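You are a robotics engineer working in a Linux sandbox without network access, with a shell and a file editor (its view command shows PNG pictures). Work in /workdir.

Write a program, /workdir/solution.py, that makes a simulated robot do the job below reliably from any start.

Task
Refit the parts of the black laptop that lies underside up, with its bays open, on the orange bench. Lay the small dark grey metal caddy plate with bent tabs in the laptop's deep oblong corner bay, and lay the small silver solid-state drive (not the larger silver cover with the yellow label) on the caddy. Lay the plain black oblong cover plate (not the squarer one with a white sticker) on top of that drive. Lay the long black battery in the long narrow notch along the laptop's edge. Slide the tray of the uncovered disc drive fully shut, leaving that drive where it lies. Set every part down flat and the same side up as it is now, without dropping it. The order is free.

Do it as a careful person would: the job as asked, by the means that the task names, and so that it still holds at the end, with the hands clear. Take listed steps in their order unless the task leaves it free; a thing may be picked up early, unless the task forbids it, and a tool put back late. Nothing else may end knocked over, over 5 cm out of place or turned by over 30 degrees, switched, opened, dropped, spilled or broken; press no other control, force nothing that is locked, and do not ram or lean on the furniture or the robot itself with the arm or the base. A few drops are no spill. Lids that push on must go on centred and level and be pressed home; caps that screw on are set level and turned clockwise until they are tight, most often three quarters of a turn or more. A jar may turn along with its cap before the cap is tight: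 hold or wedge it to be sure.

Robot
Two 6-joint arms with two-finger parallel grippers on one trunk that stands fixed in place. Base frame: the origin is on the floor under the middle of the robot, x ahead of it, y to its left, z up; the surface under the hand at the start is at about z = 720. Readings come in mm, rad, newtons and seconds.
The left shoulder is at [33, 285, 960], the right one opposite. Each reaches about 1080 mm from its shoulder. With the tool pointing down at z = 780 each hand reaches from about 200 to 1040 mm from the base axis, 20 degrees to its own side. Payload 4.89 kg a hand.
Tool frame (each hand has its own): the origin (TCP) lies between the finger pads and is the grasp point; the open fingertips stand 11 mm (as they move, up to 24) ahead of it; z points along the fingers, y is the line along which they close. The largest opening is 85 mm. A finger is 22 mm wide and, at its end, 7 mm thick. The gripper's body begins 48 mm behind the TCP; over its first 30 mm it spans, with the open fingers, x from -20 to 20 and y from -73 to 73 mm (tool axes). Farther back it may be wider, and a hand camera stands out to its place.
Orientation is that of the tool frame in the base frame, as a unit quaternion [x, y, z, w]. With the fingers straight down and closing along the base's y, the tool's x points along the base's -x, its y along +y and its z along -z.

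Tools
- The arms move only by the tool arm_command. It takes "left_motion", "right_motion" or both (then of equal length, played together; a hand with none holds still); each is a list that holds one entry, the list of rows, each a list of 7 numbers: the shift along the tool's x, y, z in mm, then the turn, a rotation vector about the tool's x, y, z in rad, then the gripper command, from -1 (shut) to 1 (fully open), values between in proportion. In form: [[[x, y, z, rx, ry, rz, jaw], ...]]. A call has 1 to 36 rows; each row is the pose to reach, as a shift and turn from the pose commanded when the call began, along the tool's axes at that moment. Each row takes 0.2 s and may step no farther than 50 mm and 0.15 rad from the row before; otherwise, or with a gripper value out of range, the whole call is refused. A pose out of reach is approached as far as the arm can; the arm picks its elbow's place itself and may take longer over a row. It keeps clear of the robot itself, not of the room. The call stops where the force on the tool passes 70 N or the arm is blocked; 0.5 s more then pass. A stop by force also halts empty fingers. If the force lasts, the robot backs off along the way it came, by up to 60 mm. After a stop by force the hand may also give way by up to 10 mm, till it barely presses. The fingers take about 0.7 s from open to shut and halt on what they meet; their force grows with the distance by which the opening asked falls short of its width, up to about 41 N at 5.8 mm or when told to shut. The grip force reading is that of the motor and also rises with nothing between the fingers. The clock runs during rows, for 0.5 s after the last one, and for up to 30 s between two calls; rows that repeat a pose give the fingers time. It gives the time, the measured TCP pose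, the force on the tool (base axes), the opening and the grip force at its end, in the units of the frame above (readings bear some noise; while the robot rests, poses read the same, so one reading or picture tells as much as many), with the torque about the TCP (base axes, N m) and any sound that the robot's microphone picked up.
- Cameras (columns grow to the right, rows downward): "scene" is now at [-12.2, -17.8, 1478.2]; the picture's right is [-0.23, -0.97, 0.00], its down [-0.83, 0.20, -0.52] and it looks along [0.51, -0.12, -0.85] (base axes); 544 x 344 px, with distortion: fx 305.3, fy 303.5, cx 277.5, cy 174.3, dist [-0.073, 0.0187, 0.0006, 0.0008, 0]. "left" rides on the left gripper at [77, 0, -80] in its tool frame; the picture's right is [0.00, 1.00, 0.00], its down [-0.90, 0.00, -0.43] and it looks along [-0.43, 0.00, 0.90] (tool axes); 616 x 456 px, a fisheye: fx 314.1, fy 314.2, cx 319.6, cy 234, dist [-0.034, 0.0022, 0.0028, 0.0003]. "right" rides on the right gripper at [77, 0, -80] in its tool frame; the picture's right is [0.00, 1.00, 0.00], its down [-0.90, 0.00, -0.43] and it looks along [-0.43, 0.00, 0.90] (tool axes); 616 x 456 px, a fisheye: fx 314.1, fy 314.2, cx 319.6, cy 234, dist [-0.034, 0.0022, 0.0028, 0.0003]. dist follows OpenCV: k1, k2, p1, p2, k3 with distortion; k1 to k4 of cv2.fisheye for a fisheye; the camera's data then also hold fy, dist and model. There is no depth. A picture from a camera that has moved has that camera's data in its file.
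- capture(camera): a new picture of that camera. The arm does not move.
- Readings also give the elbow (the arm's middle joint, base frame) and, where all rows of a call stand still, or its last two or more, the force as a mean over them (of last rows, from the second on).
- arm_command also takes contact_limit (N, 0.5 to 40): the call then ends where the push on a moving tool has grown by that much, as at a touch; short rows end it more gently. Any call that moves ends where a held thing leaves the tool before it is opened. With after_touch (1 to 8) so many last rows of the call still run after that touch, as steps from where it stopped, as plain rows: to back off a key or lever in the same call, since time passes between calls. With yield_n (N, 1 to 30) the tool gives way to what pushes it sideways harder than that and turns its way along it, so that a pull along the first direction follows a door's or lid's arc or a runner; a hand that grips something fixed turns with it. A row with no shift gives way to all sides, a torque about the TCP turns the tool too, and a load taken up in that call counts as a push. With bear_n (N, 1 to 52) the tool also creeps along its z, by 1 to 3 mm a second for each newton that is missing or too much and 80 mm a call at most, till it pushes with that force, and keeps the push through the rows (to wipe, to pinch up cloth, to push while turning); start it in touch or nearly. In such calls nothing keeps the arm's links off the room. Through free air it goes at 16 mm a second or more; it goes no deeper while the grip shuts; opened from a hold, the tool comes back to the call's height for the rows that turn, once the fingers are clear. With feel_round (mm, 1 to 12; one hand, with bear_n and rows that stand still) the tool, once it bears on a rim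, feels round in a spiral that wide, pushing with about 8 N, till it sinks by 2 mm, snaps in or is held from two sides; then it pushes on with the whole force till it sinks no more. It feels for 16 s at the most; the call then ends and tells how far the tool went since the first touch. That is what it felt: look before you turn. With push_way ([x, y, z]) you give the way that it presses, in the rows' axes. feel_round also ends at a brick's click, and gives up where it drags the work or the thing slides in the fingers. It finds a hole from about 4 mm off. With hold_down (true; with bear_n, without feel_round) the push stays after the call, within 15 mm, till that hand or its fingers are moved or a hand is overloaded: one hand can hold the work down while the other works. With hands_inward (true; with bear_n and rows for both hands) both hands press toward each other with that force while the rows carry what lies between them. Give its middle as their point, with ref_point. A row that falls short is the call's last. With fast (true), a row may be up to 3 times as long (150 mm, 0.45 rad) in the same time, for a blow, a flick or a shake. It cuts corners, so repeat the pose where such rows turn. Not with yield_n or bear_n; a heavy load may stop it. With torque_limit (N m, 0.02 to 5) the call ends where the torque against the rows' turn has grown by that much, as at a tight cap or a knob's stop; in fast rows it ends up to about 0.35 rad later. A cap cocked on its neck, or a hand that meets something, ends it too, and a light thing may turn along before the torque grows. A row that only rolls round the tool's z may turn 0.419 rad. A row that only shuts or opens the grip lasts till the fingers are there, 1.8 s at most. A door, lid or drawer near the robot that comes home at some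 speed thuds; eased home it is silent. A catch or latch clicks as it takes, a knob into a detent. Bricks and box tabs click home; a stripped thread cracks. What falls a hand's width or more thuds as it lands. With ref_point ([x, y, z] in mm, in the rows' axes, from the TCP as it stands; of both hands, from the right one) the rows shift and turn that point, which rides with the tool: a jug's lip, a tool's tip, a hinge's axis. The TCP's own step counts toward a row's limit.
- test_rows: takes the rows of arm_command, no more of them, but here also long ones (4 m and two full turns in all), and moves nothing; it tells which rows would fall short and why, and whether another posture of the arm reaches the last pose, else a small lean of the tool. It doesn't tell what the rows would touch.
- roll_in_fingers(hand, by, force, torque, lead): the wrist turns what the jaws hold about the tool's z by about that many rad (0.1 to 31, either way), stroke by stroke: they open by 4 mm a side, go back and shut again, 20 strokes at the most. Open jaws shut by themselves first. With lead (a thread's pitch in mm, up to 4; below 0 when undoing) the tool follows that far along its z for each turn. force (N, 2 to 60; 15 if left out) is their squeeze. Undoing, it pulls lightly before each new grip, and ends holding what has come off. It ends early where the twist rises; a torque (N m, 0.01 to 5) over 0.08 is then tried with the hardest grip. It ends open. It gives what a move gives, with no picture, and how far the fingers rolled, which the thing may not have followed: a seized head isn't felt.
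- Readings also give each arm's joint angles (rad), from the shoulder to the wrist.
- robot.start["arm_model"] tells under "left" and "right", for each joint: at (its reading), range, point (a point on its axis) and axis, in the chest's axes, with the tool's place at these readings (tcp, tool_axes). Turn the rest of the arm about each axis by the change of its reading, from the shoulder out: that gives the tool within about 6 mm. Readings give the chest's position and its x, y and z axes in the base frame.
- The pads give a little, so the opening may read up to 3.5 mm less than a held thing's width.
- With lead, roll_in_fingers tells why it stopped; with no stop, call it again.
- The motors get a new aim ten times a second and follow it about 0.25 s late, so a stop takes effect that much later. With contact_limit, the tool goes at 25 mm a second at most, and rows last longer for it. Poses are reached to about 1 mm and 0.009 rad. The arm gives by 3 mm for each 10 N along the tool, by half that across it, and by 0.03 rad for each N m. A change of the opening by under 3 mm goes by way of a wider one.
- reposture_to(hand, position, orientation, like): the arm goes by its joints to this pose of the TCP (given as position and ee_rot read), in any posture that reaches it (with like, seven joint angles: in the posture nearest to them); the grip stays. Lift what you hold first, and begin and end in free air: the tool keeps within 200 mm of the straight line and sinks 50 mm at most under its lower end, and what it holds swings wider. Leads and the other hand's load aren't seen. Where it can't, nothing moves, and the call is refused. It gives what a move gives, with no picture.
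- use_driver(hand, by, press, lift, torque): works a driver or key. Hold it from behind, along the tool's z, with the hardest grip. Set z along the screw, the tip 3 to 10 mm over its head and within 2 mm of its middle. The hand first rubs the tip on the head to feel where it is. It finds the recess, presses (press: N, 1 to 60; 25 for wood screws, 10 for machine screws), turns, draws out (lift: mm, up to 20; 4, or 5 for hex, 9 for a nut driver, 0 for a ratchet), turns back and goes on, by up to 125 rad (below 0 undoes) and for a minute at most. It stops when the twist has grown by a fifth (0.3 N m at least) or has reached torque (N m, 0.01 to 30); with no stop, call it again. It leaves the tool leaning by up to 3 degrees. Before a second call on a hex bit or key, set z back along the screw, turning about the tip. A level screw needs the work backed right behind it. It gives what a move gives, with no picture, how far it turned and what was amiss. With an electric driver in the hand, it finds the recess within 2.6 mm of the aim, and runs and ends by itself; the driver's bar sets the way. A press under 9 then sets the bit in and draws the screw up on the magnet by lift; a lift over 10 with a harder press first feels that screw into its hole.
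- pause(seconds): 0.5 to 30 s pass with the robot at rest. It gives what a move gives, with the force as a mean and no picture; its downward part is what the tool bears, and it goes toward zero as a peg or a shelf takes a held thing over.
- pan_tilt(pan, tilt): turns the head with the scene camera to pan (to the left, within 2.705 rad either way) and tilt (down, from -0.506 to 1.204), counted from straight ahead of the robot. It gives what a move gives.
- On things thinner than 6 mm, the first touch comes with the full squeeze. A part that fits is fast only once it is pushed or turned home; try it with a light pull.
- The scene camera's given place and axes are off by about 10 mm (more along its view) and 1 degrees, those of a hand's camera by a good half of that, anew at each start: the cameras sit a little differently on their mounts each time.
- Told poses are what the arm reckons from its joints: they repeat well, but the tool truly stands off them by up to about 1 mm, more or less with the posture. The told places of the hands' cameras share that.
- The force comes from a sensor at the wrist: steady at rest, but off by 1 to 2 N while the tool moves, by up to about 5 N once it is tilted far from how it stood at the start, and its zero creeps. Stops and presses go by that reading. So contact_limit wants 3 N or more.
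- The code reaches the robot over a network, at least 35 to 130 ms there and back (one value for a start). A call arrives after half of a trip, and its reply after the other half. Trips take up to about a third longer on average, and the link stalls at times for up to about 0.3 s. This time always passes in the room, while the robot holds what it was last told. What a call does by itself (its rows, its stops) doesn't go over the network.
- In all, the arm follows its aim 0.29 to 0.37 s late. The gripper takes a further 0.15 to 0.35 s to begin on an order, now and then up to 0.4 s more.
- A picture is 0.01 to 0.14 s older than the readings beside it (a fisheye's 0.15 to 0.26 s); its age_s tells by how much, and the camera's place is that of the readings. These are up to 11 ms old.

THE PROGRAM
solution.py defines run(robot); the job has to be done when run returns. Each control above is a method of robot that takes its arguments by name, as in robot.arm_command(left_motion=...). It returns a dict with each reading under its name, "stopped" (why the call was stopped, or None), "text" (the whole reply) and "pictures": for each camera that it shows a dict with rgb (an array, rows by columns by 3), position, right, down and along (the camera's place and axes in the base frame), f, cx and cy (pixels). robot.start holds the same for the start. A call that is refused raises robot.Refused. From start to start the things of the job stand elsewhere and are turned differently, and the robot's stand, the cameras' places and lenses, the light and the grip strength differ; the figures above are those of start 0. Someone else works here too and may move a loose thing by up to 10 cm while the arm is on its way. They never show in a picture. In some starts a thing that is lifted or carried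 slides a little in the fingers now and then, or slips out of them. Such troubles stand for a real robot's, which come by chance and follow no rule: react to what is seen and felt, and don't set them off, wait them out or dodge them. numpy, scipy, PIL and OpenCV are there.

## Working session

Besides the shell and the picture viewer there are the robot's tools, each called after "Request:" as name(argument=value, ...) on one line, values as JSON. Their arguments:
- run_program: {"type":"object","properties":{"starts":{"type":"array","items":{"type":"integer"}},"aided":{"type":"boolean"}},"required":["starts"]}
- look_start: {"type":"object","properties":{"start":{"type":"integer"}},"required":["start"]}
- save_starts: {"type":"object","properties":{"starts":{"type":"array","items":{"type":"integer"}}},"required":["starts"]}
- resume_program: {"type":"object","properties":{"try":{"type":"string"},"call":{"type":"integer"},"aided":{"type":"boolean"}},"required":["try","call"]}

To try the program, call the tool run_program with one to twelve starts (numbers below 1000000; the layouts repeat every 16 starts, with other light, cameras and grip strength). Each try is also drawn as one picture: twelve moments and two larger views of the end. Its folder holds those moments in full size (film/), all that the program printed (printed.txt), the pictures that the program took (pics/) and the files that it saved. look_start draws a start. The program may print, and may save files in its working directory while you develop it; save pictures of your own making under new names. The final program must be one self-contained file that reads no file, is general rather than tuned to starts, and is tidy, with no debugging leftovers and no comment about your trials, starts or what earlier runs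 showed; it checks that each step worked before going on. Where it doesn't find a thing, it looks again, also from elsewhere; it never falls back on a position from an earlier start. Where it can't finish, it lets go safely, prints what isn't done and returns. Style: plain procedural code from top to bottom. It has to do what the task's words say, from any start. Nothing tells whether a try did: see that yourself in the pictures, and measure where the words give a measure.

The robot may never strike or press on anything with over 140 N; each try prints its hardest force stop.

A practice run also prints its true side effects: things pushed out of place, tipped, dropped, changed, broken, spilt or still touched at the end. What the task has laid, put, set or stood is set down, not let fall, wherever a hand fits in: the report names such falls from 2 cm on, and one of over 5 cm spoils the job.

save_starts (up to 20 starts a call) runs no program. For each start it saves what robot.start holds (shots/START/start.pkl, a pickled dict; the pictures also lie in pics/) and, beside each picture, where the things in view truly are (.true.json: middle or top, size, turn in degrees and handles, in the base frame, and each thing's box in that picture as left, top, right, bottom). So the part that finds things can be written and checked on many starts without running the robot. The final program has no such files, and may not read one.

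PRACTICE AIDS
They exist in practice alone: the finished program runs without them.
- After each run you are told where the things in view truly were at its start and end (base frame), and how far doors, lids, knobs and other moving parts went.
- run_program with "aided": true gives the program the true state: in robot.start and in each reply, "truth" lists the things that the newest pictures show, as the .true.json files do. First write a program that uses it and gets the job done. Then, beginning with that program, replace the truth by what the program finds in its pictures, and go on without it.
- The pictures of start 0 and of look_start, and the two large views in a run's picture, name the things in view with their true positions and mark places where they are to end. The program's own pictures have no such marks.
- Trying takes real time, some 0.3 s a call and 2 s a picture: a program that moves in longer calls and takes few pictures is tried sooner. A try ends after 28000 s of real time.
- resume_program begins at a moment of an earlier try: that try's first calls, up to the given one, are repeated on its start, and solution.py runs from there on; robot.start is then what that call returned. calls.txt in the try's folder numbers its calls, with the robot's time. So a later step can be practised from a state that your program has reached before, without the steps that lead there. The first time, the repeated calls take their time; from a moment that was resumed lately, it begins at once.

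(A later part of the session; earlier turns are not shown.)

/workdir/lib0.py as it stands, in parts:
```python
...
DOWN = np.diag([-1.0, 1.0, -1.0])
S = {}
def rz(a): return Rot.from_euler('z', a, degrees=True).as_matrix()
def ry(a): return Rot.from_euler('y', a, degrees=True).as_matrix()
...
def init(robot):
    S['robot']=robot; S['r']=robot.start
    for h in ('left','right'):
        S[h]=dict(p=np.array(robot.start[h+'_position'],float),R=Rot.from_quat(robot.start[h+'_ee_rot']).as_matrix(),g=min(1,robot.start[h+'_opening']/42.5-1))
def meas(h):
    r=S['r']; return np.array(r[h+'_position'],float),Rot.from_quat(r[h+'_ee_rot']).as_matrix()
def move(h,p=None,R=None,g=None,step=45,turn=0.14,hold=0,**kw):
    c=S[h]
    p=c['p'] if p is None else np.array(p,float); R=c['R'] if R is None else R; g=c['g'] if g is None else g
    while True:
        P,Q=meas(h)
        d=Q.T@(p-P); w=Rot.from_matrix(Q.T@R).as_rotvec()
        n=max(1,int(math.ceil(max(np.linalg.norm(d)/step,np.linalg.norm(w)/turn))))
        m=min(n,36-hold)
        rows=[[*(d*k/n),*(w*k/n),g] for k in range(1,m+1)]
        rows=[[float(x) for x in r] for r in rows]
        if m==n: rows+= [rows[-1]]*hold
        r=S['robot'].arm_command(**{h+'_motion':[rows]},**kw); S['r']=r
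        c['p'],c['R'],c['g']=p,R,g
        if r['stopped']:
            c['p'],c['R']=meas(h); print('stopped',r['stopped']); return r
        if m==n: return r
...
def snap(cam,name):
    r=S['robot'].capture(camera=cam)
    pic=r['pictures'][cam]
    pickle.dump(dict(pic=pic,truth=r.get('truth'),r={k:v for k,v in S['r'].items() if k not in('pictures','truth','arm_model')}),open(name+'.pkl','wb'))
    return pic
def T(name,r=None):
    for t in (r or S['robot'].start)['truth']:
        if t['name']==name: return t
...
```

View /workdir/v/a.png

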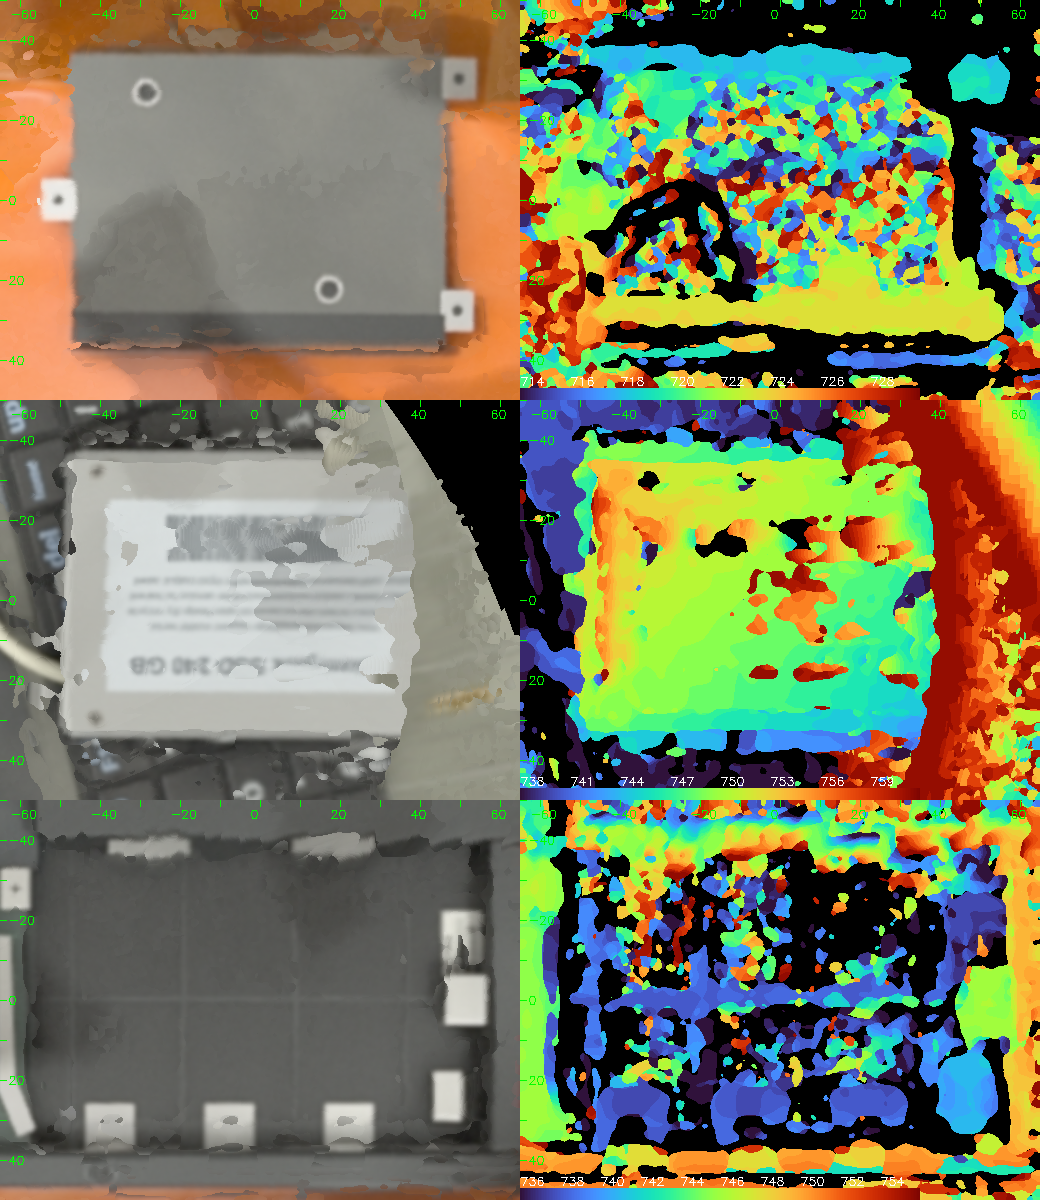

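View /workdir/v/b.png

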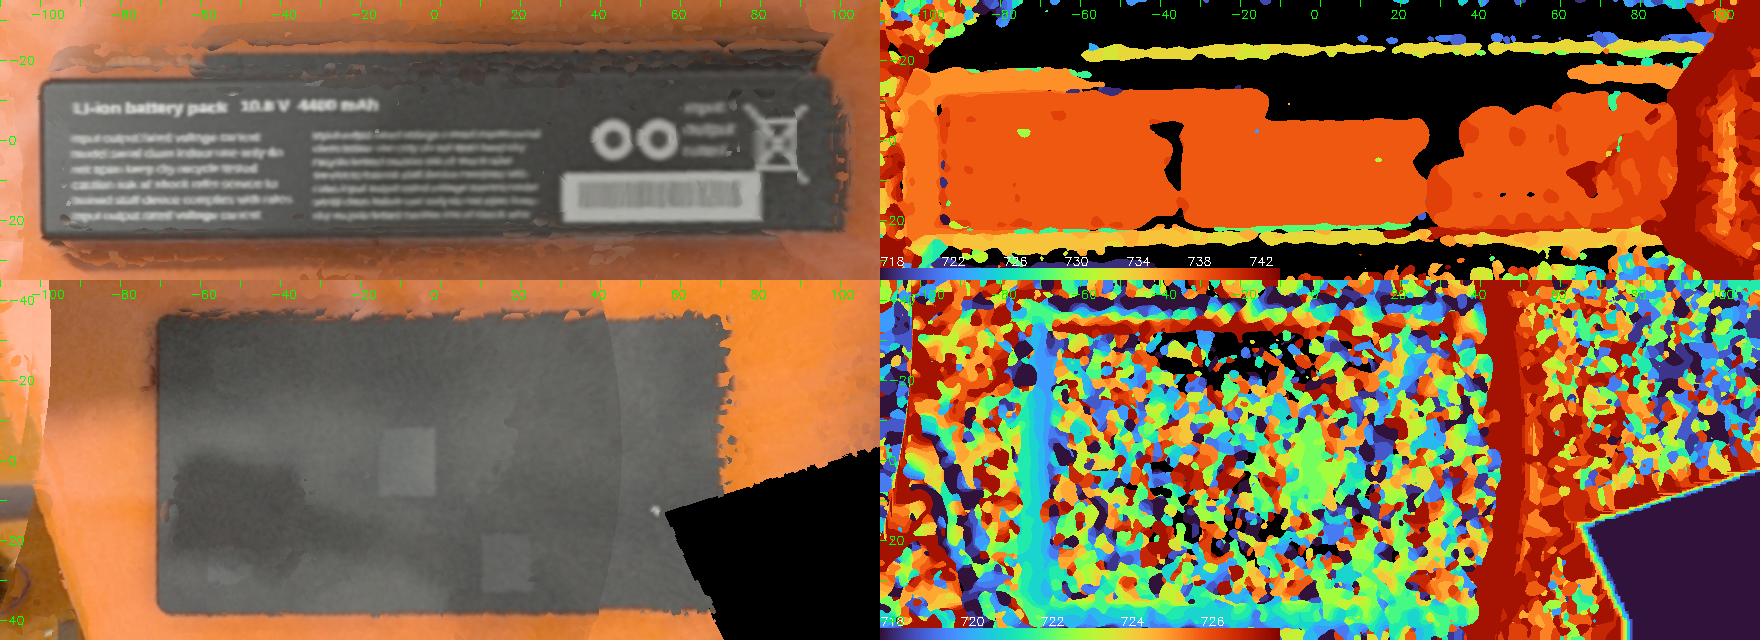

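```bash
cd /workdir; cat >> lib0.py <<'E'
def jaw(w): return float(np.clip(w/42.5-1,-1,1))
def touch(h,vec,lim=3,step=1.0,**kw):
    r=move(h,meas(h)[0]+vec,step=step,contact_limit=lim,**kw)
    return r
def st(h,tag=''):
    r=S['r']; print(tag,r['time_s'],r[h+'_position'],'F',r[h+'_force'],'M',r[h+'_moment'],'o',r[h+'_opening'],r[h+'_gripper_force'],r['stopped'])
def tt(*names):
    r=S['robot'].capture(camera='scene')
    for t in r['truth']:
        if t['name'] in names: print('   T',{k:v for k,v in t.items() if k not in('size','box')})
E
cat lib0.py > solution.py; cat >> solution.py <<'E'
def run(robot):
    init(robot)
    h='left'
    r=move('right',[400,-480,1050])
    bay=np.array(T('laptop disk bay')['top']); EU=rz(5)[:,1]; EV=rz(5)[:,0]
    def L(u,v,z): p=bay+u*EU+v*EV; p[2]=z; return p
    move(h,[420,200,800],DOWN)
    for w in (85,81,76,70,55,40,0):
        move(h,[420,200,752],DOWN,jaw(w),hold=4); st(h,'w%d'%w)
        r=touch(h,[0,0,-30],step=0.85); st(h,'   touch')
        if w==85: print(r['text'])
        S['r']=robot.pause(seconds=0.5); st(h,'   pause')
    move(h,[420,200,830])
    for nm,u,v,yaw in [('floor',0,0,5),('rim',0,55,5),('post',-46,0,5),('pad',-46,-22,5),('board',75,-10,5),('board2',64,27,5),('farpad',-18,26.5,5),('bbay',118,155,95),('drive',132,36,5),('drivefloor',175,36,5)]:
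        move(h,L(u,v,800),rz(yaw)@DOWN); move(h,L(u,v,786 if 'drive' in nm else 780),hold=2); move(h); st(h,nm)
        r=touch(h,[0,0,-30],step=0.85); st(h,'   touch')
        move(h,L(u,v,800))
E
```

```text
(no output)
```

Request:
run_program(starts=[1], aided=true)

```text
start 1: the program ran to its end; ended at 149 s after 74 calls; force stops 0; side effects: none; picture: runs/004_start1/film.png
truly, at the start (base frame, mm): disk caddy middle [274.0, 15.0, 723.0], turned -127.0 degrees; laptop disk bay top [590.0, -124.0, 739.0], turned -85.0 degrees; solid-state drive middle [898.0, 33.0, 747.0], turned -103.0 degrees; laptop battery middle [380.0, -63.0, 730.0], turned -90.0 degrees; laptop battery bay top [733.0, 6.0, 735.0], turned -85.0 degrees; service cover middle [375.0, -348.0, 721.0], turned -60.0 degrees; disc tray middle [603.0, 139.0, 756.0], slid to 60.0 (shut 0.0, open 95.0); test probe middle [733.0, 399.0, 741.0], turned -59.0 degrees; white blower switch middle [804.0, 258.0, 768.0], turned to -14.0 degrees (shut -14.0, open 14.0); red heat switch middle [788.0, 252.0, 764.0], turned to -14.0 degrees (shut -14.0, open 14.0); microphone plug middle [744.0, 333.0, 729.0], turned -128.0 degrees; buzzer middle [726.0, 362.0, 726.0], turned -75.0 degrees; jack socket middle [718.0, 334.0, 726.0], turned -120.0 degrees; short usb lead middle [749.0, 423.0, 731.0]; zero knob middle [604.0, 308.0, 755.0], turned to -0.0 degrees (shut -90.0, open 90.0); test lead middle [607.0, 364.0, 748.0]
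truly, at the end (base frame, mm): disk caddy middle [274.0, 15.0, 723.0], turned -127.0 degrees; laptop disk bay top [590.0, -124.0, 739.0], turned -85.0 degrees; solid-state drive middle [898.0, 33.0, 747.0], turned -103.0 degrees; laptop battery middle [380.0, -63.0, 730.0], turned -90.0 degrees; laptop battery bay top [733.0, 6.0, 735.0], turned -85.0 degrees; service cover middle [375.0, -348.0, 721.0], turned -60.0 degrees; disc tray middle [603.0, 139.0, 756.0], slid to 60.0 (shut 0.0, open 95.0); disc drive middle [610.0, 60.0, 758.0], turned -85.0 degrees; drive spindle middle [605.0, 122.0, 760.0], turned to -0.0 degrees (shut 0.0, open 360.0); near memory clip middle [617.0, -38.0, 748.0], turned to 0.0 degrees (shut 0.0, open 4.0); laser sled middle [576.0, 147.0, 760.0], slid to 0.0 (shut 0.0, open 16.0); memory module middle [651.0, -30.0, 746.0], turned -85.0 degrees; black laptop lid middle [645.0, -19.0, 723.0], turned to -0.0 degrees (shut 0.0, open 125.0); opened laptop middle [646.0, -19.0, 740.0], turned -85.0 degrees; zero knob middle [604.0, 308.0, 755.0], turned to -0.0 degrees (shut -90.0, open 90.0); red heat switch middle [788.0, 252.0, 764.0], turned to -14.0 degrees (shut -14.0, open 14.0)
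truly, parts that move: disc tray slides from 0 (shut) to 95 (open) mm: 60 at the start, 60 to 60 on the way, 60 at the end; white blower switch turns from -14 (shut) to 14 (open) degrees: -14 at the start, -14 to -14 on the way, -14 at the end; red heat switch turns from -14 (shut) to 14 (open) degrees: -14 at the start, -14 to -14 on the way, -14 at the end; zero knob turns from -90 (shut) to 90 (open) degrees: -0 at the start, -0 to -0 on the way, -0 at the end; laser sled slides from 0 (shut) to 16 (open) mm: 0 at the start, 0 to 0 on the way, 0 at the end; drive spindle turns from 0 (shut) to 360 (open) degrees: -0 at the start, -0 to -0 on the way, -0 at the end; range dial turns from 0 (shut) to 330 (open) degrees: -0 at the start, -0 to -0 on the way, -0 at the end; near memory clip turns from 0 (shut) to 4 (open) degrees: 0 at the start, 0 to 0 on the way, 0 at the end
, 0.02] o 0.0 20.6 None
stopped stopped in row 12 (left hand): the force on the tool changed by as much as was asked; the commanded pose now lies on the row's line, as far along as the tool got
   touch 108.6 [610.9, -59.5, 773.0] F [-0.6, -4.2, 0.2] M [-0.1, -0.13, -0.02] o 0.0 20.8 stopped in row 12 (left hand): the force on the tool changed by as much as was asked; the commanded pose now lies on the row's line, as far along as the tool got
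farpad 112.9 [618.5, -139.7, 780.2] F [-0.6, 0.2, 0.6] M [-0.03, -0.1, 0.0] o 0.0 19.7 None
stopped stopped in row 25 (left hand): the force on the tool changed by as much as was asked; the commanded pose now lies on the row's line, as far along as the tool got
   touch 118.5 [618.0, -139.6, 762.1] F [-1.2, -0.9, 0.4] M [0.13, -0.19, 0.02] o 0.0 20.3 stopped in row 25 (left hand): the force on the tool changed by as much as was asked; the commanded pose now lies on the row's line, as far along as the tool got
bbay 124.8 [733.6, 6.9, 780.3] F [-0.9, 0.0, 0.7] M [0.01, -0.12, 0.01] o 0.0 20.1 None
stopped stopped in row 30 (left hand): the force on the tool changed by as much as was asked; the commanded pose now lies on the row's line, as far along as the tool got
   touch 131.3 [734.0, 7.4, 758.0] F [-0.9, -0.6, 0.2] M [0.11, -0.11, 0.01] o 0.0 16.5 stopped in row 30 (left hand): the force on the tool changed by as much as was asked; the commanded pose now lies on the row's line, as far along as the tool got
drive 137.6 [614.0, 10.7, 785.7] F [-1.2, -0.2, -0.7] M [0.04, -0.17, 0.01] o 0.0 20.9 None
stopped stopped in row 10 (left hand): the force on the tool changed by as much as was asked; the commanded pose now lies on the row's line, as far along as the tool got
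   touch 140.1 [614.1, 10.6, 781.0] F [-1.3, -0.1, 0.3] M [0.01, -0.19, 0.0] o 0.0 20.0 stopped in row 10 (left hand): the force on the tool changed by as much as was asked; the commanded pose now lies on the row's line, as far along as the tool got
drivefloor 144.2 [610.5, 53.3, 785.9] F [-0.5, -0.2, -0.6] M [0.04, -0.06, 0.02] o 0.0 20.0 None
stopped stopped in row 15 (left hand): the force on the tool changed by as much as was asked; the commanded pose now lies on the row's line, as far along as the tool got
   touch 147.6 [610.8, 53.1, 776.9] F [-1.1, -0.5, 0.5] M [0.08, -0.16, 0.01] o 0.0 16.4 stopped in row 15 (left hand): the force on the tool changed by as much as was asked; the commanded pose now lies on the row's line, as far along as the tool got
```

```bash
cd /workdir; cat runs/004*/printed.txt | cut -c1-220
```

```text
w85 6.8 [419.4, 200.2, 751.6] F [-1.0, 0.6, -0.2] M [-0.08, -0.14, 0.01] o 85.1 0.1 None
stopped stopped in row 28 (left hand): the force on the tool changed by as much as was asked; the commanded pose now lies on the row's line, as far along as the tool got
   touch 12.8 [419.7, 200.0, 730.6] F [-0.5, 0.3, 0.5] M [-0.01, -0.08, 0.02] o 85.1 0.1 stopped in row 28 (left hand): the force on the tool changed by as much as was asked; the commanded pose now lies on the row's line
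time_s: 12.8
left_position: [419.7, 200.0, 730.6]
left_ee_rot: [-0.001, 1.0, 0.0, 0.0]
left_force: [-0.5, 0.3, 0.5]
left_moment: [-0.01, -0.08, 0.02]
left_opening: 85.1
left_gripper_force: 0.1
left_joint angles: [0.227, 0.435, 0.0, 2.395, 2.829, 1.571, 0.229]
left_elbow: [232.8, 373.0, 1345.9]
right_position: [400.0, -479.4, 1049.3]
right_ee_rot: [0.0, 1.0, -0.001, 0.0]
right_force: [-0.2, 0.0, -0.3]
right_moment: [0.0, -0.01, -0.02]
right_opening: 85.1
right_gripper_force: 0.1
right_joint angles: [-0.571, -0.412, 0.0, 2.131, 1.723, 1.573, -0.571]
right_elbow: [-78.9, -322.0, 1350.0]
left joints allow a turn about the tool's z of: [3.142, -2.793]
chest position: [-0.2, 0.0, 960.0]
chest axes: [[1.0, 0.0, 0.0], [0.0, 1.0, 0.0], [0.0, 0.0, 1.0]]
head pan, tilt: [-0.281, 0.991]
stopped in row 28 (left hand): the force on the tool changed by as much as was asked; the commanded pose now lies on the row's line, as far along as the tool got
   pause 13.9 [419.7, 200.1, 730.6] F [-0.8, -0.3, 0.2] M [0.06, -0.1, 0.02] o 85.1 0.5 None
w81 15.6 [419.9, 199.8, 752.4] F [-0.6, -0.2, -0.8] M [0.03, -0.07, -0.01] o 81.3 0.1 None
stopped stopped in row 26 (left hand): the force on the tool changed by as much as was asked; the commanded pose now lies on the row's line, as far along as the tool got
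   touch 21.3 [420.1, 199.9, 732.4] F [-1.6, -0.6, -0.2] M [0.09, -0.23, 0.02] o 81.3 0.1 stopped in row 26 (left hand): the force on the tool changed by as much as was asked; the commanded pose now lies on the row's lin
   pause 22.4 [420.1, 199.9, 732.4] F [-1.1, -0.3, -0.4] M [0.04, -0.15, 0.01] o 81.3 0.0 None
w76 24.8 [420.1, 199.6, 752.0] F [-1.8, -0.3, -0.4] M [0.04, -0.24, -0.01] o 76.0 0.0 None
stopped stopped in row 25 (left hand): the force on the tool changed by as much as was asked; the commanded pose now lies on the row's line, as far along as the tool got
   touch 30.3 [419.6, 199.7, 734.2] F [-0.1, -0.7, 0.8] M [0.1, -0.02, 0.01] o 76.0 0.3 stopped in row 25 (left hand): the force on the tool changed by as much as was asked; the commanded pose now lies on the row's line,
   pause 31.3 [419.6, 199.7, 734.3] F [-1.0, -0.6, 0.5] M [0.1, -0.12, 0.02] o 76.0 0.2 None
w70 33.0 [420.6, 200.1, 752.2] F [-0.6, -0.1, -0.9] M [0.02, -0.08, -0.01] o 69.9 0.0 None
stopped stopped in row 22 (left hand): the force on the tool changed by as much as was asked; the commanded pose now lies on the row's line, as far along as the tool got
   touch 37.9 [420.6, 200.3, 735.7] F [-0.1, -0.3, 1.0] M [0.09, -0.04, 0.02] o 69.9 0.5 stopped in row 22 (left hand): the force on the tool changed by as much as was asked; the commanded pose now lies on the row's line
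   pause 39.0 [420.6, 200.3, 735.8] F [-0.6, -0.2, 0.7] M [0.08, -0.1, 0.03] o 69.9 0.6 None
w55 40.7 [419.7, 199.7, 751.7] F [-0.5, 0.2, -0.4] M [-0.03, -0.07, 0.0] o 55.1 0.1 None
stopped stopped in row 18 (left hand): the force on the tool changed by as much as was asked; the commanded pose now lies on the row's line, as far along as the tool got
   touch 44.7 [419.6, 199.7, 739.7] F [-0.3, -0.7, 0.6] M [0.11, -0.06, 0.01] o 55.1 0.3 stopped in row 18 (left hand): the force on the tool changed by as much as was asked; the commanded pose now lies on the row's line
   pause 45.8 [419.6, 199.7, 739.7] F [-0.4, -0.5, 0.1] M [0.08, -0.04, 0.01] o 55.1 0.3 None
w40 47.5 [419.9, 200.7, 752.0] F [-0.6, -0.4, -0.9] M [0.06, -0.08, -0.01] o 39.9 0.1 None
stopped stopped in row 14 (left hand): the force on the tool changed by as much as was asked; the commanded pose now lies on the row's line, as far along as the tool got
   touch 51.0 [420.0, 200.4, 742.4] F [-0.3, -0.5, -0.8] M [0.07, -0.07, 0.01] o 39.9 0.0 stopped in row 14 (left hand): the force on the tool changed by as much as was asked; the commanded pose now lies on the row's lin
   pause 52.0 [420.0, 200.4, 742.4] F [-0.6, -0.3, -0.4] M [0.05, -0.07, 0.01] o 39.9 0.0 None
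w0 53.7 [419.6, 199.5, 751.5] F [-0.7, -0.3, -0.4] M [0.04, -0.09, 0.0] o 0.0 19.8 None
stopped stopped in row 12 (left hand): the force on the tool changed by as much as was asked; the commanded pose now lies on the row's line, as far along as the tool got
   touch 56.8 [419.9, 199.4, 743.5] F [-0.7, 0.0, 0.1] M [0.0, -0.12, 0.02] o 0.0 20.5 stopped in row 12 (left hand): the force on the tool changed by as much as was asked; the commanded pose now lies on the row's line, 
   pause 57.8 [419.8, 199.4, 743.5] F [-0.8, 0.4, -0.1] M [-0.06, -0.12, 0.02] o 0.0 20.8 None
floor 63.9 [589.6, -123.9, 779.6] F [-0.7, 0.2, 0.1] M [-0.02, -0.1, 0.0] o 0.0 20.3 None
stopped stopped in row 23 (left hand): the force on the tool changed by as much as was asked; the commanded pose now lies on the row's line, as far along as the tool got
   touch 69.1 [589.6, -123.9, 762.0] F [-1.7, -0.5, 0.3] M [0.06, -0.23, 0.02] o 0.0 19.9 stopped in row 23 (left hand): the force on the tool changed by as much as was asked; the commanded pose now lies on the row's lin
rim 73.4 [644.8, -119.3, 780.1] F [-0.8, 0.4, -1.2] M [-0.06, -0.12, 0.02] o 0.0 20.2 None
stopped stopped in row 10 (left hand): the force on the tool changed by as much as was asked; the commanded pose now lies on the row's line, as far along as the tool got
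   touch 75.8 [644.6, -119.5, 775.1] F [-1.4, 0.0, 0.4] M [-0.01, -0.21, 0.01] o 0.0 20.7 stopped in row 10 (left hand): the force on the tool changed by as much as was asked; the commanded pose now lies on the row's lin
post 80.1 [594.2, -170.3, 779.5] F [-1.0, -0.2, 0.0] M [0.03, -0.13, 0.0] o 0.0 20.6 None
stopped stopped in row 17 (left hand): the force on the tool changed by as much as was asked; the commanded pose now lies on the row's line, as far along as the tool got
   touch 84.1 [594.1, -169.9, 767.4] F [-0.9, -0.6, 1.1] M [0.15, -0.1, 0.02] o 0.0 20.2 stopped in row 17 (left hand): the force on the tool changed by as much as was asked; the commanded pose now lies on the row's line
pad 88.2 [572.1, -171.0, 780.2] F [-1.5, -0.3, -0.1] M [0.05, -0.22, 0.01] o 0.0 19.7 None
stopped stopped in row 22 (left hand): the force on the tool changed by as much as was asked; the commanded pose now lies on the row's line, as far along as the tool got
   touch 93.2 [571.9, -170.7, 764.4] F [-1.5, 0.0, -0.1] M [0.04, -0.21, 0.01] o 0.0 20.4 stopped in row 22 (left hand): the force on the tool changed by as much as was asked; the commanded pose now lies on the row's lin
board 97.7 [574.4, -49.8, 779.8] F [-1.1, -0.5, 0.4] M [0.08, -0.15, 0.01] o 0.0 19.3 None
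stopped stopped in row 17 (left hand): the force on the tool changed by as much as was asked; the commanded pose now lies on the row's line, as far along as the tool got
   touch 101.5 [574.2, -49.9, 769.1] F [-1.0, -1.0, 1.1] M [0.16, -0.15, 0.02] o 0.0 20.6 stopped in row 17 (left hand): the force on the tool changed by as much as was asked; the commanded pose now lies on the row's lin
board2 105.7 [610.8, -58.1, 780.0] F [-0.8, -0.1, -0.7] M [0.01, -0.11, 0.02] o 0.0 20.6 None
stopped stopped in row 12 (left hand): the force on the tool changed by as much as was asked; the commanded pose now lies on the row's line, as far along as the tool got
   touch 108.6 [610.9, -59.5, 773.0] F [-0.6, -4.2, 0.2] M [-0.1, -0.13, -0.02] o 0.0 20.8 stopped in row 12 (left hand): the force on the tool changed by as much as was asked; the commanded pose now lies on the row's li
farpad 112.9 [618.5, -139.7, 780.2] F [-0.6, 0.2, 0.6] M [-0.03, -0.1, 0.0] o 0.0 19.7 None
stopped stopped in row 25 (left hand): the force on the tool changed by as much as was asked; the commanded pose now lies on the row's line, as far along as the tool got
   touch 118.5 [618.0, -139.6, 762.1] F [-1.2, -0.9, 0.4] M [0.13, -0.19, 0.02] o 0.0 20.3 stopped in row 25 (left hand): the force on the tool changed by as much as was asked; the commanded pose now lies on the row's li
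bbay 124.8 [733.6, 6.9, 780.3] F [-0.9, 0.0, 0.7] M [0.01, -0.12, 0.01] o 0.0 20.1 None
stopped stopped in row 30 (left hand): the force on the tool changed by as much as was asked; the commanded pose now lies on the row's line, as far along as the tool got
   touch 131.3 [734.0, 7.4, 758.0] F [-0.9, -0.6, 0.2] M [0.11, -0.11, 0.01] o 0.0 16.5 stopped in row 30 (left hand): the force on the tool changed by as much as was asked; the commanded pose now lies on the row's line,
drive 137.6 [614.0, 10.7, 785.7] F [-1.2, -0.2, -0.7] M [0.04, -0.17, 0.01] o 0.0 20.9 None
stopped stopped in row 10 (left hand): the force on the tool changed by as much as was asked; the commanded pose now lies on the row's line, as far along as the tool got
   touch 140.1 [614.1, 10.6, 781.0] F [-1.3, -0.1, 0.3] M [0.01, -0.19, 0.0] o 0.0 20.0 stopped in row 10 (left hand): the force on the tool changed by as much as was asked; the commanded pose now lies on the row's line,
drivefloor 144.2 [610.5, 53.3, 785.9] F [-0.5, -0.2, -0.6] M [0.04, -0.06, 0.02] o 0.0 20.0 None
stopped stopped in row 15 (left hand): the force on the tool changed by as much as was asked; the commanded pose now lies on the row's line, as far along as the tool got
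   touch 147.6 [610.8, 53.1, 776.9] F [-1.1, -0.5, 0.5] M [0.08, -0.16, 0.01] o 0.0 16.4 stopped in row 15 (left hand): the force on the tool changed by as much as was asked; the commanded pose now lies on the row's line
```

```bash
cd /workdir; python3 - <<'E'
s=open('lib0.py').read()
s=s.replace("print('stopped',r['stopped']); return r","return r").replace("r[h+'_gripper_force'],r['stopped'])","r[h+'_gripper_force'],(r['stopped'] or '')[:75])")
s+='''
def tips(w): return float(np.interp(w,[0,20,40,55,70,76,81.3,85.1],[23.5,23.8,22.4,19.7,15.9,14.2,12.4,10.6]))
def goto(h,p,R=None,g=None):
    move(h,p,R,g,hold=1); return move(h,hold=1)
def yawto(h,p,yaw,lean=0):
    P,Q=meas(h); cur=np.degrees(np.arctan2(Q[1,1],Q[0,1]))-90
    if abs(yaw-cur)>150: move(h,(P+p)/2,rz((cur+yaw)/2)@DOWN)
    return move(h,p,rz(yaw)@ry(-lean)@DOWN)
'''
open('lib0.py','w').write(s)
E
cat lib0.py > solution.py; cat >> solution.py <<'E'
def wrap(a,c,per=360): return (a-c+per/2)%per-per/2+c
def pick(h,c,yaw,w,z0,lean=0,lift=0.2,pre=7):
    R=rz(yaw)@ry(-lean)@DOWN
    yawto(h,np.r_[c[:2],830],yaw,lean)
    ext=11*abs(np.sin(np.radians(lean)))
    base=np.r_[c[:2],z0+ext]-R[:,2]*tips(w+pre)
    goto(h,base+[0,0,12],R,jaw(w+pre)); st(h,'above')
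    touch(h,[0,0,-20],step=0.8); st(h,'touch'); print('   tipz',meas(h)[0][2]-base[2]+z0)
    move(h,meas(h)[0]-R[:,2]*(tips(w-1)-tips(w+pre))+[0,0,lift],R,hold=1); st(h,'raised')
    move(h,g=-1,hold=5); st(h,'shut')
    move(h,meas(h)[0]+[0,0,10],R,step=3); move(h,np.r_[meas(h)[0][:2],815],step=15,hold=1); st(h,'lifted')
def run(robot):
    init(robot)
    h='left'
    r=move('right',[400,-560,1050])
    bay=np.array(T('laptop disk bay')['top']); EU=rz(5)[:,1]; EV=rz(5)[:,0]
    def L(u,v,z): p=bay+u*EU+v*EV; p[2]=z; return p
    t=T('disk caddy'); pick(h,np.array(t['centre']),wrap(t['yaw']+90,-60,180),74,720); tt('disk caddy'); snap(h,'c0')
    yawto(h,L(0,0,810),-85); goto(h,L(0,0,778)); snap(h,'c1'); tt('disk caddy')
    touch(h,[0,0,-20],step=0.8); st(h,'touch'); tt('disk caddy')
    move(h,g=jaw(80),hold=4); st(h,'open'); move(h,L(0,0,830),step=15); tt('disk caddy'); snap(h,'c2')
    t=T('solid-state drive'); pick(h,np.array(t['centre']),-13,70,742,lean=15,lift=2,pre=10); tt('solid-state drive'); snap(h,'s0')
    R=rz(-85)@ry(-21)@DOWN
    move(h,L(0,0,810)-R[:,2]*16,R); goto(h,L(0,0,768)-R[:,2]*16); snap(h,'s1'); tt('solid-state drive')
    touch(h,[0,0,-25],step=0.8); st(h,'touch'); tt('solid-state drive')
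    move(h,g=jaw(78),hold=4); st(h,'open'); move(h,L(0,0,830),step=15); tt('solid-state drive','disk caddy'); snap(h,'s2')
    t=T('service cover'); pick(h,np.array(t['centre']),wrap(t['yaw']+90,-60,180),76,720); tt('service cover'); snap(h,'v0')
    yawto(h,L(18,0,810),-85); goto(h,L(18,0,778)); snap(h,'v1'); tt('service cover')
    touch(h,[0,0,-20],step=0.8); st(h,'touch'); tt('service cover')
    move(h,g=jaw(82),hold=4); st(h,'open'); move(h,L(0,0,830),step=15); tt('service cover','solid-state drive','disk caddy'); snap(h,'v2')
    t=T('laptop battery'); y=wrap(t['yaw'],-40,180); flip=wrap(y-t['yaw'],0)
    c=np.array(t['centre'])+rz(t['yaw'])@[0,-4,0]; R=rz(y)@DOWN
    yawto(h,np.r_[c[:2],830],y); goto(h,np.r_[c[:2],735+22.5],R,jaw(60)); move(h,g=-1,hold=5); st(h,'shut')
    move(h,np.r_[c[:2],830],step=10,hold=1); st(h,'lifted'); tt('laptop battery'); snap(h,'b0')
    y=wrap(95+flip,0)
    yawto(h,L(118,159,830),y); goto(h,L(118,159,800)); snap(h,'b1'); tt('laptop battery')
    touch(h,[0,0,-33],step=0.95); st(h,'touch'); tt('laptop battery')
    move(h,g=jaw(45),hold=4); st(h,'open'); move(h,L(118,159,830),step=10); tt('laptop battery'); snap(h,'b2')
    R=rz(5)@DOWN
    yawto(h,L(330,36,830),5); goto(h,L(330,36,755+23.5),R,-1); tt('disc tray','disc drive')
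    for k in range(5):
        touch(h,-EU*15,lim=8,step=1.5); st(h,'push'); tt('disc tray','disc drive')
    move(h,meas(h)[0]+EU*10); move(h,meas(h)[0]+[0,0,80]); snap(h,'t')
E
```

```text
(no output)
```

Request:
run_program(starts=[1], aided=true)

```text
start 1: the program ran to its end; ended at 149 s after 101 calls; force stops 0; side effects: none; picture: runs/005_start1/film.png
truly, at the start (base frame, mm): disk caddy middle [274.0, 15.0, 723.0], turned -127.0 degrees; laptop disk bay top [590.0, -124.0, 739.0], turned -85.0 degrees; solid-state drive middle [898.0, 33.0, 747.0], turned -103.0 degrees; laptop battery middle [380.0, -63.0, 730.0], turned -90.0 degrees; laptop battery bay top [733.0, 6.0, 735.0], turned -85.0 degrees; service cover middle [375.0, -348.0, 721.0], turned -60.0 degrees; disc tray middle [603.0, 139.0, 756.0], slid to 60.0 (shut 0.0, open 95.0); test probe middle [733.0, 399.0, 741.0], turned -59.0 degrees; white blower switch middle [804.0, 258.0, 768.0], turned to -14.0 degrees (shut -14.0, open 14.0); red heat switch middle [788.0, 252.0, 764.0], turned to -14.0 degrees (shut -14.0, open 14.0); microphone plug middle [744.0, 333.0, 729.0], turned -128.0 degrees; buzzer middle [726.0, 362.0, 726.0], turned -75.0 degrees; jack socket middle [718.0, 334.0, 726.0], turned -120.0 degrees; short usb lead middle [749.0, 423.0, 731.0]; zero knob middle [604.0, 308.0, 755.0], turned to -0.0 degrees (shut -90.0, open 90.0); test lead middle [607.0, 364.0, 748.0]
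truly, at the end (base frame, mm): disk caddy middle [590.0, -125.0, 742.0], turned -175.0 degrees; laptop disk bay top [590.0, -124.0, 739.0], turned -85.0 degrees; laptop battery middle [736.0, 8.0, 745.0], turned 95.0 degrees; laptop battery bay top [733.0, 6.0, 735.0], turned -85.0 degrees; service cover middle [588.0, -107.0, 753.0], turned 5.0 degrees; disc tray middle [609.0, 71.0, 756.0], slid to -0.0 (shut 0.0, open 95.0); laser sled middle [583.0, 80.0, 760.0], slid to 0.0 (shut 0.0, open 16.0); drive spindle middle [611.0, 54.0, 760.0], turned to 0.0 degrees (shut 0.0, open 360.0); disc drive middle [611.0, 52.0, 758.0], turned -86.0 degrees; zero knob middle [604.0, 308.0, 755.0], turned to -0.0 degrees (shut -90.0, open 90.0); red meter plug middle [551.0, 316.0, 758.0], turned -102.0 degrees; memory module middle [651.0, -30.0, 746.0], turned -85.0 degrees; black laptop lid middle [645.0, -19.0, 723.0], turned to -0.0 degrees (shut 0.0, open 125.0); opened laptop middle [646.0, -19.0, 740.0], turned -85.0 degrees; far memory clip middle [686.0, -32.0, 748.0], turned to 0.0 degrees (shut 0.0, open 4.0); range dial middle [587.0, 352.0, 756.0], turned to -0.0 degrees (shut 0.0, open 330.0)
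truly, parts that move: disc tray slides from 0 (shut) to 95 (open) mm: 60 at the start, -0 to 60 on the way, -0 at the end; white blower switch turns from -14 (shut) to 14 (open) degrees: -14 at the start, -14 to -14 on the way, -14 at the end; red heat switch turns from -14 (shut) to 14 (open) degrees: -14 at the start, -14 to -14 on the way, -14 at the end; zero knob turns from -90 (shut) to 90 (open) degrees: -0 at the start, -0 to -0 on the way, -0 at the end; floor fan vanes turns from 0 (shut) to 180 (open) degrees: 0 at the start, 0 to 0 on the way, 0 at the end; laser sled slides from 0 (shut) to 16 (open) mm: 0 at the start, 0 to 0 on the way, 0 at the end; drive spindle turns from 0 (shut) to 360 (open) degrees: -0 at the start, -0 to -0 on the way, 0 at the end; near memory clip turns from 0 (shut) to 4 (open) degrees: 0 at the start, 0 to 0 on the way, 0 at the end
'foot_top_z': [762.0, 783.0]}
touch 118.1 [738.4, 7.6, 772.8] F [-1.0, -1.3, -2.2] M [0.25, -0.17, -0.01] o 41.4 25.1 stopped in row 32 (left hand): the force on the tool changed by as much as 
   T {'name': 'laptop battery', 'centre': [736.0, 8.0, 745.0], 'yaw': 95.0, 'tilt': 0, 'foot_top_z': [735.0, 755.0]}
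open 119.9 [738.4, 7.6, 772.8] F [-1.3, -0.3, 0.3] M [0.04, -0.18, 0.02] o 45.2 0.0 
   T {'name': 'laptop battery', 'centre': [736.0, 8.0, 745.0], 'yaw': 95.0, 'tilt': 0, 'foot_top_z': [735.0, 755.0]}
   T {'name': 'disc tray', 'centre': [603.0, 139.0, 756.0], 'moves': 'slides', 'axis': [-0.09, 1.0, 0.0], 'now': 60.0, 'shut_open': [0.0, 95.0]}
   T {'name': 'disc drive', 'centre': [610.0, 60.0, 758.0], 'yaw': -85.0, 'tilt': 0, 'foot_top_z': [752.0, 763.0]}
push 135.0 [599.0, 193.1, 778.8] F [-0.9, 0.6, -0.8] M [-0.02, -0.1, 0.0] o 0.0 20.2 
   T {'name': 'disc tray', 'centre': [604.0, 131.0, 756.0], 'moves': 'slides', 'axis': [-0.08, 1.0, 0.0], 'now': 52.5, 'shut_open': [0.0, 95.0]}
   T {'name': 'disc drive', 'centre': [610.0, 59.0, 758.0], 'yaw': -85.0, 'tilt': 0, 'foot_top_z': [752.0, 763.0]}
push 138.0 [600.3, 178.3, 778.8] F [-0.7, -0.1, -0.2] M [0.03, -0.07, 0.0] o 0.0 20.3 
   T {'name': 'disc tray', 'centre': [605.0, 117.0, 756.0], 'moves': 'slides', 'axis': [-0.08, 1.0, 0.0], 'now': 38.8, 'shut_open': [0.0, 95.0]}
   T {'name': 'disc drive', 'centre': [610.0, 59.0, 758.0], 'yaw': -85.0, 'tilt': 0, 'foot_top_z': [752.0, 763.0]}
push 140.9 [601.7, 162.9, 778.7] F [-0.9, 0.0, -0.7] M [0.0, -0.12, 0.0] o 0.0 20.0 
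   T {'name': 'disc tray', 'centre': [607.0, 102.0, 756.0], 'moves': 'slides', 'axis': [-0.08, 1.0, 0.0], 'now': 24.0, 'shut_open': [0.0, 95.0]}
   T {'name': 'disc drive', 'centre': [610.0, 58.0, 758.0], 'yaw': -85.0, 'tilt': 0, 'foot_top_z': [752.0, 763.0]}
push 143.9 [602.8, 148.1, 778.8] F [-0.1, 0.4, -0.4] M [0.0, -0.04, 0.01] o 0.0 19.8 
   T {'name': 'disc tray', 'centre': [608.0, 86.0, 756.0], 'moves': 'slides', 'axis': [-0.08, 1.0, 0.0], 'now': 9.7, 'shut_open': [0.0, 95.0]}
   T {'name': 'disc drive', 'centre': [610.0, 57.0, 758.0], 'yaw': -86.0, 'tilt': 0, 'foot_top_z': [752.0, 763.0]}
push 146.9 [603.7, 133.1, 778.4] F [-1.0, 0.4, -0.1] M [0.04, -0.14, 0.0] o 0.0 20.1 
   T {'name': 'disc tray', 'centre': [609.0, 71.0, 756.0], 'moves': 'slides', 'axis': [-0.08, 1.0, 0.0], 'now': -0.0, 'shut_open': [0.0, 95.0]}
   T {'name': 'disc drive', 'centre': [611.0, 52.0, 758.0], 'yaw': -86.0, 'tilt': 0, 'foot_top_z': [752.0, 763.0]}
```

```bash
cd /workdir; cat runs/005*/printed.txt | cut -c1-200
```

```text
above 9.1 [273.7, 15.1, 743.8] F [-0.7, -0.4, 0.3] M [0.06, -0.1, 0.02] o 81.3 0.1 
touch 13.1 [273.4, 15.0, 732.3] F [0.1, -0.3, 0.6] M [0.04, -0.03, 0.0] o 81.7 0.6 stopped in row 17 (left hand): the force on the tool changed by as much as 
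   tipz 719.7981132075471
raised 14.3 [273.5, 14.8, 735.1] F [-1.2, 0.1, -0.1] M [-0.02, -0.17, 0.01] o 81.3 0.1 
shut 16.2 [273.6, 15.8, 734.9] F [-0.9, 0.7, 2.1] M [0.0, -0.05, -0.02] o 73.7 25.9 
lifted 19.6 [273.7, 15.6, 815.3] F [-1.0, -0.6, -0.8] M [0.09, -0.13, 0.0] o 73.7 25.9 
   T {'name': 'disk caddy', 'centre': [274.0, 15.0, 803.0], 'yaw': -127.0, 'tilt': 0, 'foot_top_z': [800.0, 806.0]}
   T {'name': 'disk caddy', 'centre': [590.0, -125.0, 766.0], 'yaw': -175.0, 'tilt': 0, 'foot_top_z': [763.0, 769.0]}
touch 28.4 [590.1, -124.4, 766.5] F [-0.9, -0.4, 0.3] M [0.07, -0.11, 0.01] o 73.7 26.0 stopped in row 17 (left hand): the force on the tool changed by as much as 
   T {'name': 'disk caddy', 'centre': [590.0, -125.0, 755.0], 'yaw': -175.0, 'tilt': 0, 'foot_top_z': [752.0, 758.0]}
open 30.6 [590.1, -124.4, 766.6] F [-0.6, -0.6, -0.7] M [0.08, -0.08, 0.01] o 80.9 0.1 
   T {'name': 'disk caddy', 'centre': [590.0, -125.0, 742.0], 'yaw': -175.0, 'tilt': 0, 'foot_top_z': [739.0, 744.0]}
above 37.6 [895.0, 34.0, 768.9] F [-0.9, -0.7, -0.1] M [0.11, -0.15, 0.05] o 80.9 0.0 
touch 42.5 [894.8, 33.8, 754.8] F [-2.0, -0.6, 0.5] M [0.08, -0.26, 0.06] o 80.9 0.2 stopped in row 22 (left hand): the force on the tool changed by as much as 
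   tipz 739.5490448930734
raised 43.6 [893.9, 33.8, 759.8] F [-1.9, 0.2, -1.2] M [-0.03, -0.32, 0.01] o 80.9 0.0 
shut 46.2 [893.8, 33.6, 759.9] F [-2.0, -0.2, -0.7] M [0.03, -0.3, 0.02] o 70.3 25.9 
lifted 49.5 [894.2, 33.8, 814.9] F [-2.0, -0.4, -2.0] M [0.05, -0.34, 0.02] o 70.3 25.8 
   T {'name': 'solid-state drive', 'centre': [898.0, 33.0, 802.0], 'yaw': -104.0, 'tilt': 6, 'foot_top_z': [792.0, 811.0]}
   T {'name': 'solid-state drive', 'centre': [591.0, -124.0, 770.0], 'yaw': -175.0, 'tilt': 5, 'foot_top_z': [762.0, 779.0]}
touch 59.2 [589.9, -118.4, 770.2] F [-0.8, 0.1, 0.0] M [-0.06, -0.15, 0.09] o 70.3 25.7 stopped in row 20 (left hand): the force on the tool changed by as much as 
   T {'name': 'solid-state drive', 'centre': [591.0, -124.0, 758.0], 'yaw': -175.0, 'tilt': 5, 'foot_top_z': [749.0, 766.0]}
open 61.8 [589.9, -118.4, 770.2] F [-1.6, 0.7, -0.4] M [-0.08, -0.23, 0.09] o 78.3 0.1 
   T {'name': 'disk caddy', 'centre': [590.0, -125.0, 742.0], 'yaw': -175.0, 'tilt': 0, 'foot_top_z': [739.0, 744.0]}
   T {'name': 'solid-state drive', 'centre': [591.0, -124.0, 748.0], 'yaw': -175.0, 'tilt': 0, 'foot_top_z': [744.0, 751.0]}
above 68.5 [375.0, -348.0, 743.5] F [-1.3, -0.3, -0.3] M [0.05, -0.17, 0.02] o 83.2 0.0 
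touch 73.2 [375.6, -348.5, 730.9] F [-0.8, 0.3, 0.7] M [-0.01, -0.1, 0.02] o 83.2 0.1 stopped in row 21 (left hand): the force on the tool changed by as much as 
   tipz 719.3052631578947
raised 74.5 [375.4, -348.3, 733.8] F [-0.9, -0.3, -0.7] M [0.04, -0.12, -0.01] o 83.2 0.1 
shut 76.4 [375.9, -348.6, 734.8] F [-1.2, 0.4, 2.4] M [-0.05, -0.13, 0.01] o 76.0 25.7 
lifted 79.8 [375.9, -348.4, 814.7] F [-0.4, -0.4, -0.9] M [0.04, -0.04, -0.01] o 76.0 25.2 
   T {'name': 'service cover', 'centre': [376.0, -349.0, 801.0], 'yaw': -60.0, 'tilt': 0, 'foot_top_z': [800.0, 803.0]}
   T {'name': 'service cover', 'centre': [589.0, -107.0, 764.0], 'yaw': 5.0, 'tilt': 0, 'foot_top_z': [762.0, 766.0]}
touch 89.1 [588.3, -106.6, 766.4] F [-0.8, -0.5, 0.6] M [0.05, -0.14, 0.02] o 76.0 25.6 stopped in row 19 (left hand): the force on the tool changed by as much as 
   T {'name': 'service cover', 'centre': [589.0, -107.0, 753.0], 'yaw': 5.0, 'tilt': 0, 'foot_top_z': [751.0, 755.0]}
open 91.3 [588.2, -106.6, 766.4] F [-1.8, -0.4, 0.0] M [0.06, -0.25, 0.02] o 82.5 0.1 
   T {'name': 'disk caddy', 'centre': [590.0, -125.0, 742.0], 'yaw': -175.0, 'tilt': 0, 'foot_top_z': [739.0, 744.0]}
   T {'name': 'solid-state drive', 'centre': [591.0, -124.0, 748.0], 'yaw': -175.0, 'tilt': 0, 'foot_top_z': [744.0, 751.0]}
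   T {'name': 'service cover', 'centre': [588.0, -107.0, 753.0], 'yaw': 5.0, 'tilt': 0, 'foot_top_z': [751.0, 754.0]}
shut 99.8 [375.6, -62.1, 758.0] F [-1.2, -1.8, 0.4] M [0.22, -0.18, 0.01] o 41.4 25.7 
lifted 102.3 [375.9, -63.0, 829.6] F [-1.2, -0.2, -4.3] M [0.04, -0.16, -0.01] o 41.4 26.0 
   T {'name': 'laptop battery', 'centre': [379.0, -64.0, 802.0], 'yaw': -90.0, 'tilt': 0, 'foot_top_z': [792.0, 812.0]}
   T {'name': 'laptop battery', 'centre': [735.0, 8.0, 772.0], 'yaw': 96.0, 'tilt': 0, 'foot_top_z': [762.0, 783.0]}
touch 118.1 [738.4, 7.6, 772.8] F [-1.0, -1.3, -2.2] M [0.25, -0.17, -0.01] o 41.4 25.1 stopped in row 32 (left hand): the force on the tool changed by as much as 
   T {'name': 'laptop battery', 'centre': [736.0, 8.0, 745.0], 'yaw': 95.0, 'tilt': 0, 'foot_top_z': [735.0, 755.0]}
open 119.9 [738.4, 7.6, 772.8] F [-1.3, -0.3, 0.3] M [0.04, -0.18, 0.02] o 45.2 0.0 
   T {'name': 'laptop battery', 'centre': [736.0, 8.0, 745.0], 'yaw': 95.0, 'tilt': 0, 'foot_top_z': [735.0, 755.0]}
   T {'name': 'disc tray', 'centre': [603.0, 139.0, 756.0], 'moves': 'slides', 'axis': [-0.09, 1.0, 0.0], 'now': 60.0, 'shut_open': [0.0, 95.0]}
   T {'name': 'disc drive', 'centre': [610.0, 60.0, 758.0], 'yaw': -85.0, 'tilt': 0, 'foot_top_z': [752.0, 763.0]}
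push 135.0 [599.0, 193.1, 778.8] F [-0.9, 0.6, -0.8] M [-0.02, -0.1, 0.0] o 0.0 20.2 
   T {'name': 'disc tray', 'centre': [604.0, 131.0, 756.0], 'moves': 'slides', 'axis': [-0.08, 1.0, 0.0], 'now': 52.5, 'shut_open': [0.0, 95.0]}
   T {'name': 'disc drive', 'centre': [610.0, 59.0, 758.0], 'yaw': -85.0, 'tilt': 0, 'foot_top_z': [752.0, 763.0]}
push 138.0 [600.3, 178.3, 778.8] F [-0.7, -0.1, -0.2] M [0.03, -0.07, 0.0] o 0.0 20.3 
   T {'name': 'disc tray', 'centre': [605.0, 117.0, 756.0], 'moves': 'slides', 'axis': [-0.08, 1.0, 0.0], 'now': 38.8, 'shut_open': [0.0, 95.0]}
   T {'name': 'disc drive', 'centre': [610.0, 59.0, 758.0], 'yaw': -85.0, 'tilt': 0, 'foot_top_z': [752.0, 763.0]}
push 140.9 [601.7, 162.9, 778.7] F [-0.9, 0.0, -0.7] M [0.0, -0.12, 0.0] o 0.0 20.0 
   T {'name': 'disc tray', 'centre': [607.0, 102.0, 756.0], 'moves': 'slides', 'axis': [-0.08, 1.0, 0.0], 'now': 24.0, 'shut_open': [0.0, 95.0]}
   T {'name': 'disc drive', 'centre': [610.0, 58.0, 758.0], 'yaw': -85.0, 'tilt': 0, 'foot_top_z': [752.0, 763.0]}
push 143.9 [602.8, 148.1, 778.8] F [-0.1, 0.4, -0.4] M [0.0, -0.04, 0.01] o 0.0 19.8 
   T {'name': 'disc tray', 'centre': [608.0, 86.0, 756.0], 'moves': 'slides', 'axis': [-0.08, 1.0, 0.0], 'now': 9.7, 'shut_open': [0.0, 95.0]}
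   T {'name': 'disc drive', 'centre': [610.0, 57.0, 758.0], 'yaw': -86.0, 'tilt': 0, 'foot_top_z': [752.0, 763.0]}
push 146.9 [603.7, 133.1, 778.4] F [-1.0, 0.4, -0.1] M [0.04, -0.14, 0.0] o 0.0 20.1 
   T {'name': 'disc tray', 'centre': [609.0, 71.0, 756.0], 'moves': 'slides', 'axis': [-0.08, 1.0, 0.0], 'now': -0.0, 'shut_open': [0.0, 95.0]}
   T {'name': 'disc drive', 'centre': [611.0, 52.0, 758.0], 'yaw': -86.0, 'tilt': 0, 'foot_top_z': [752.0, 763.0]}
```

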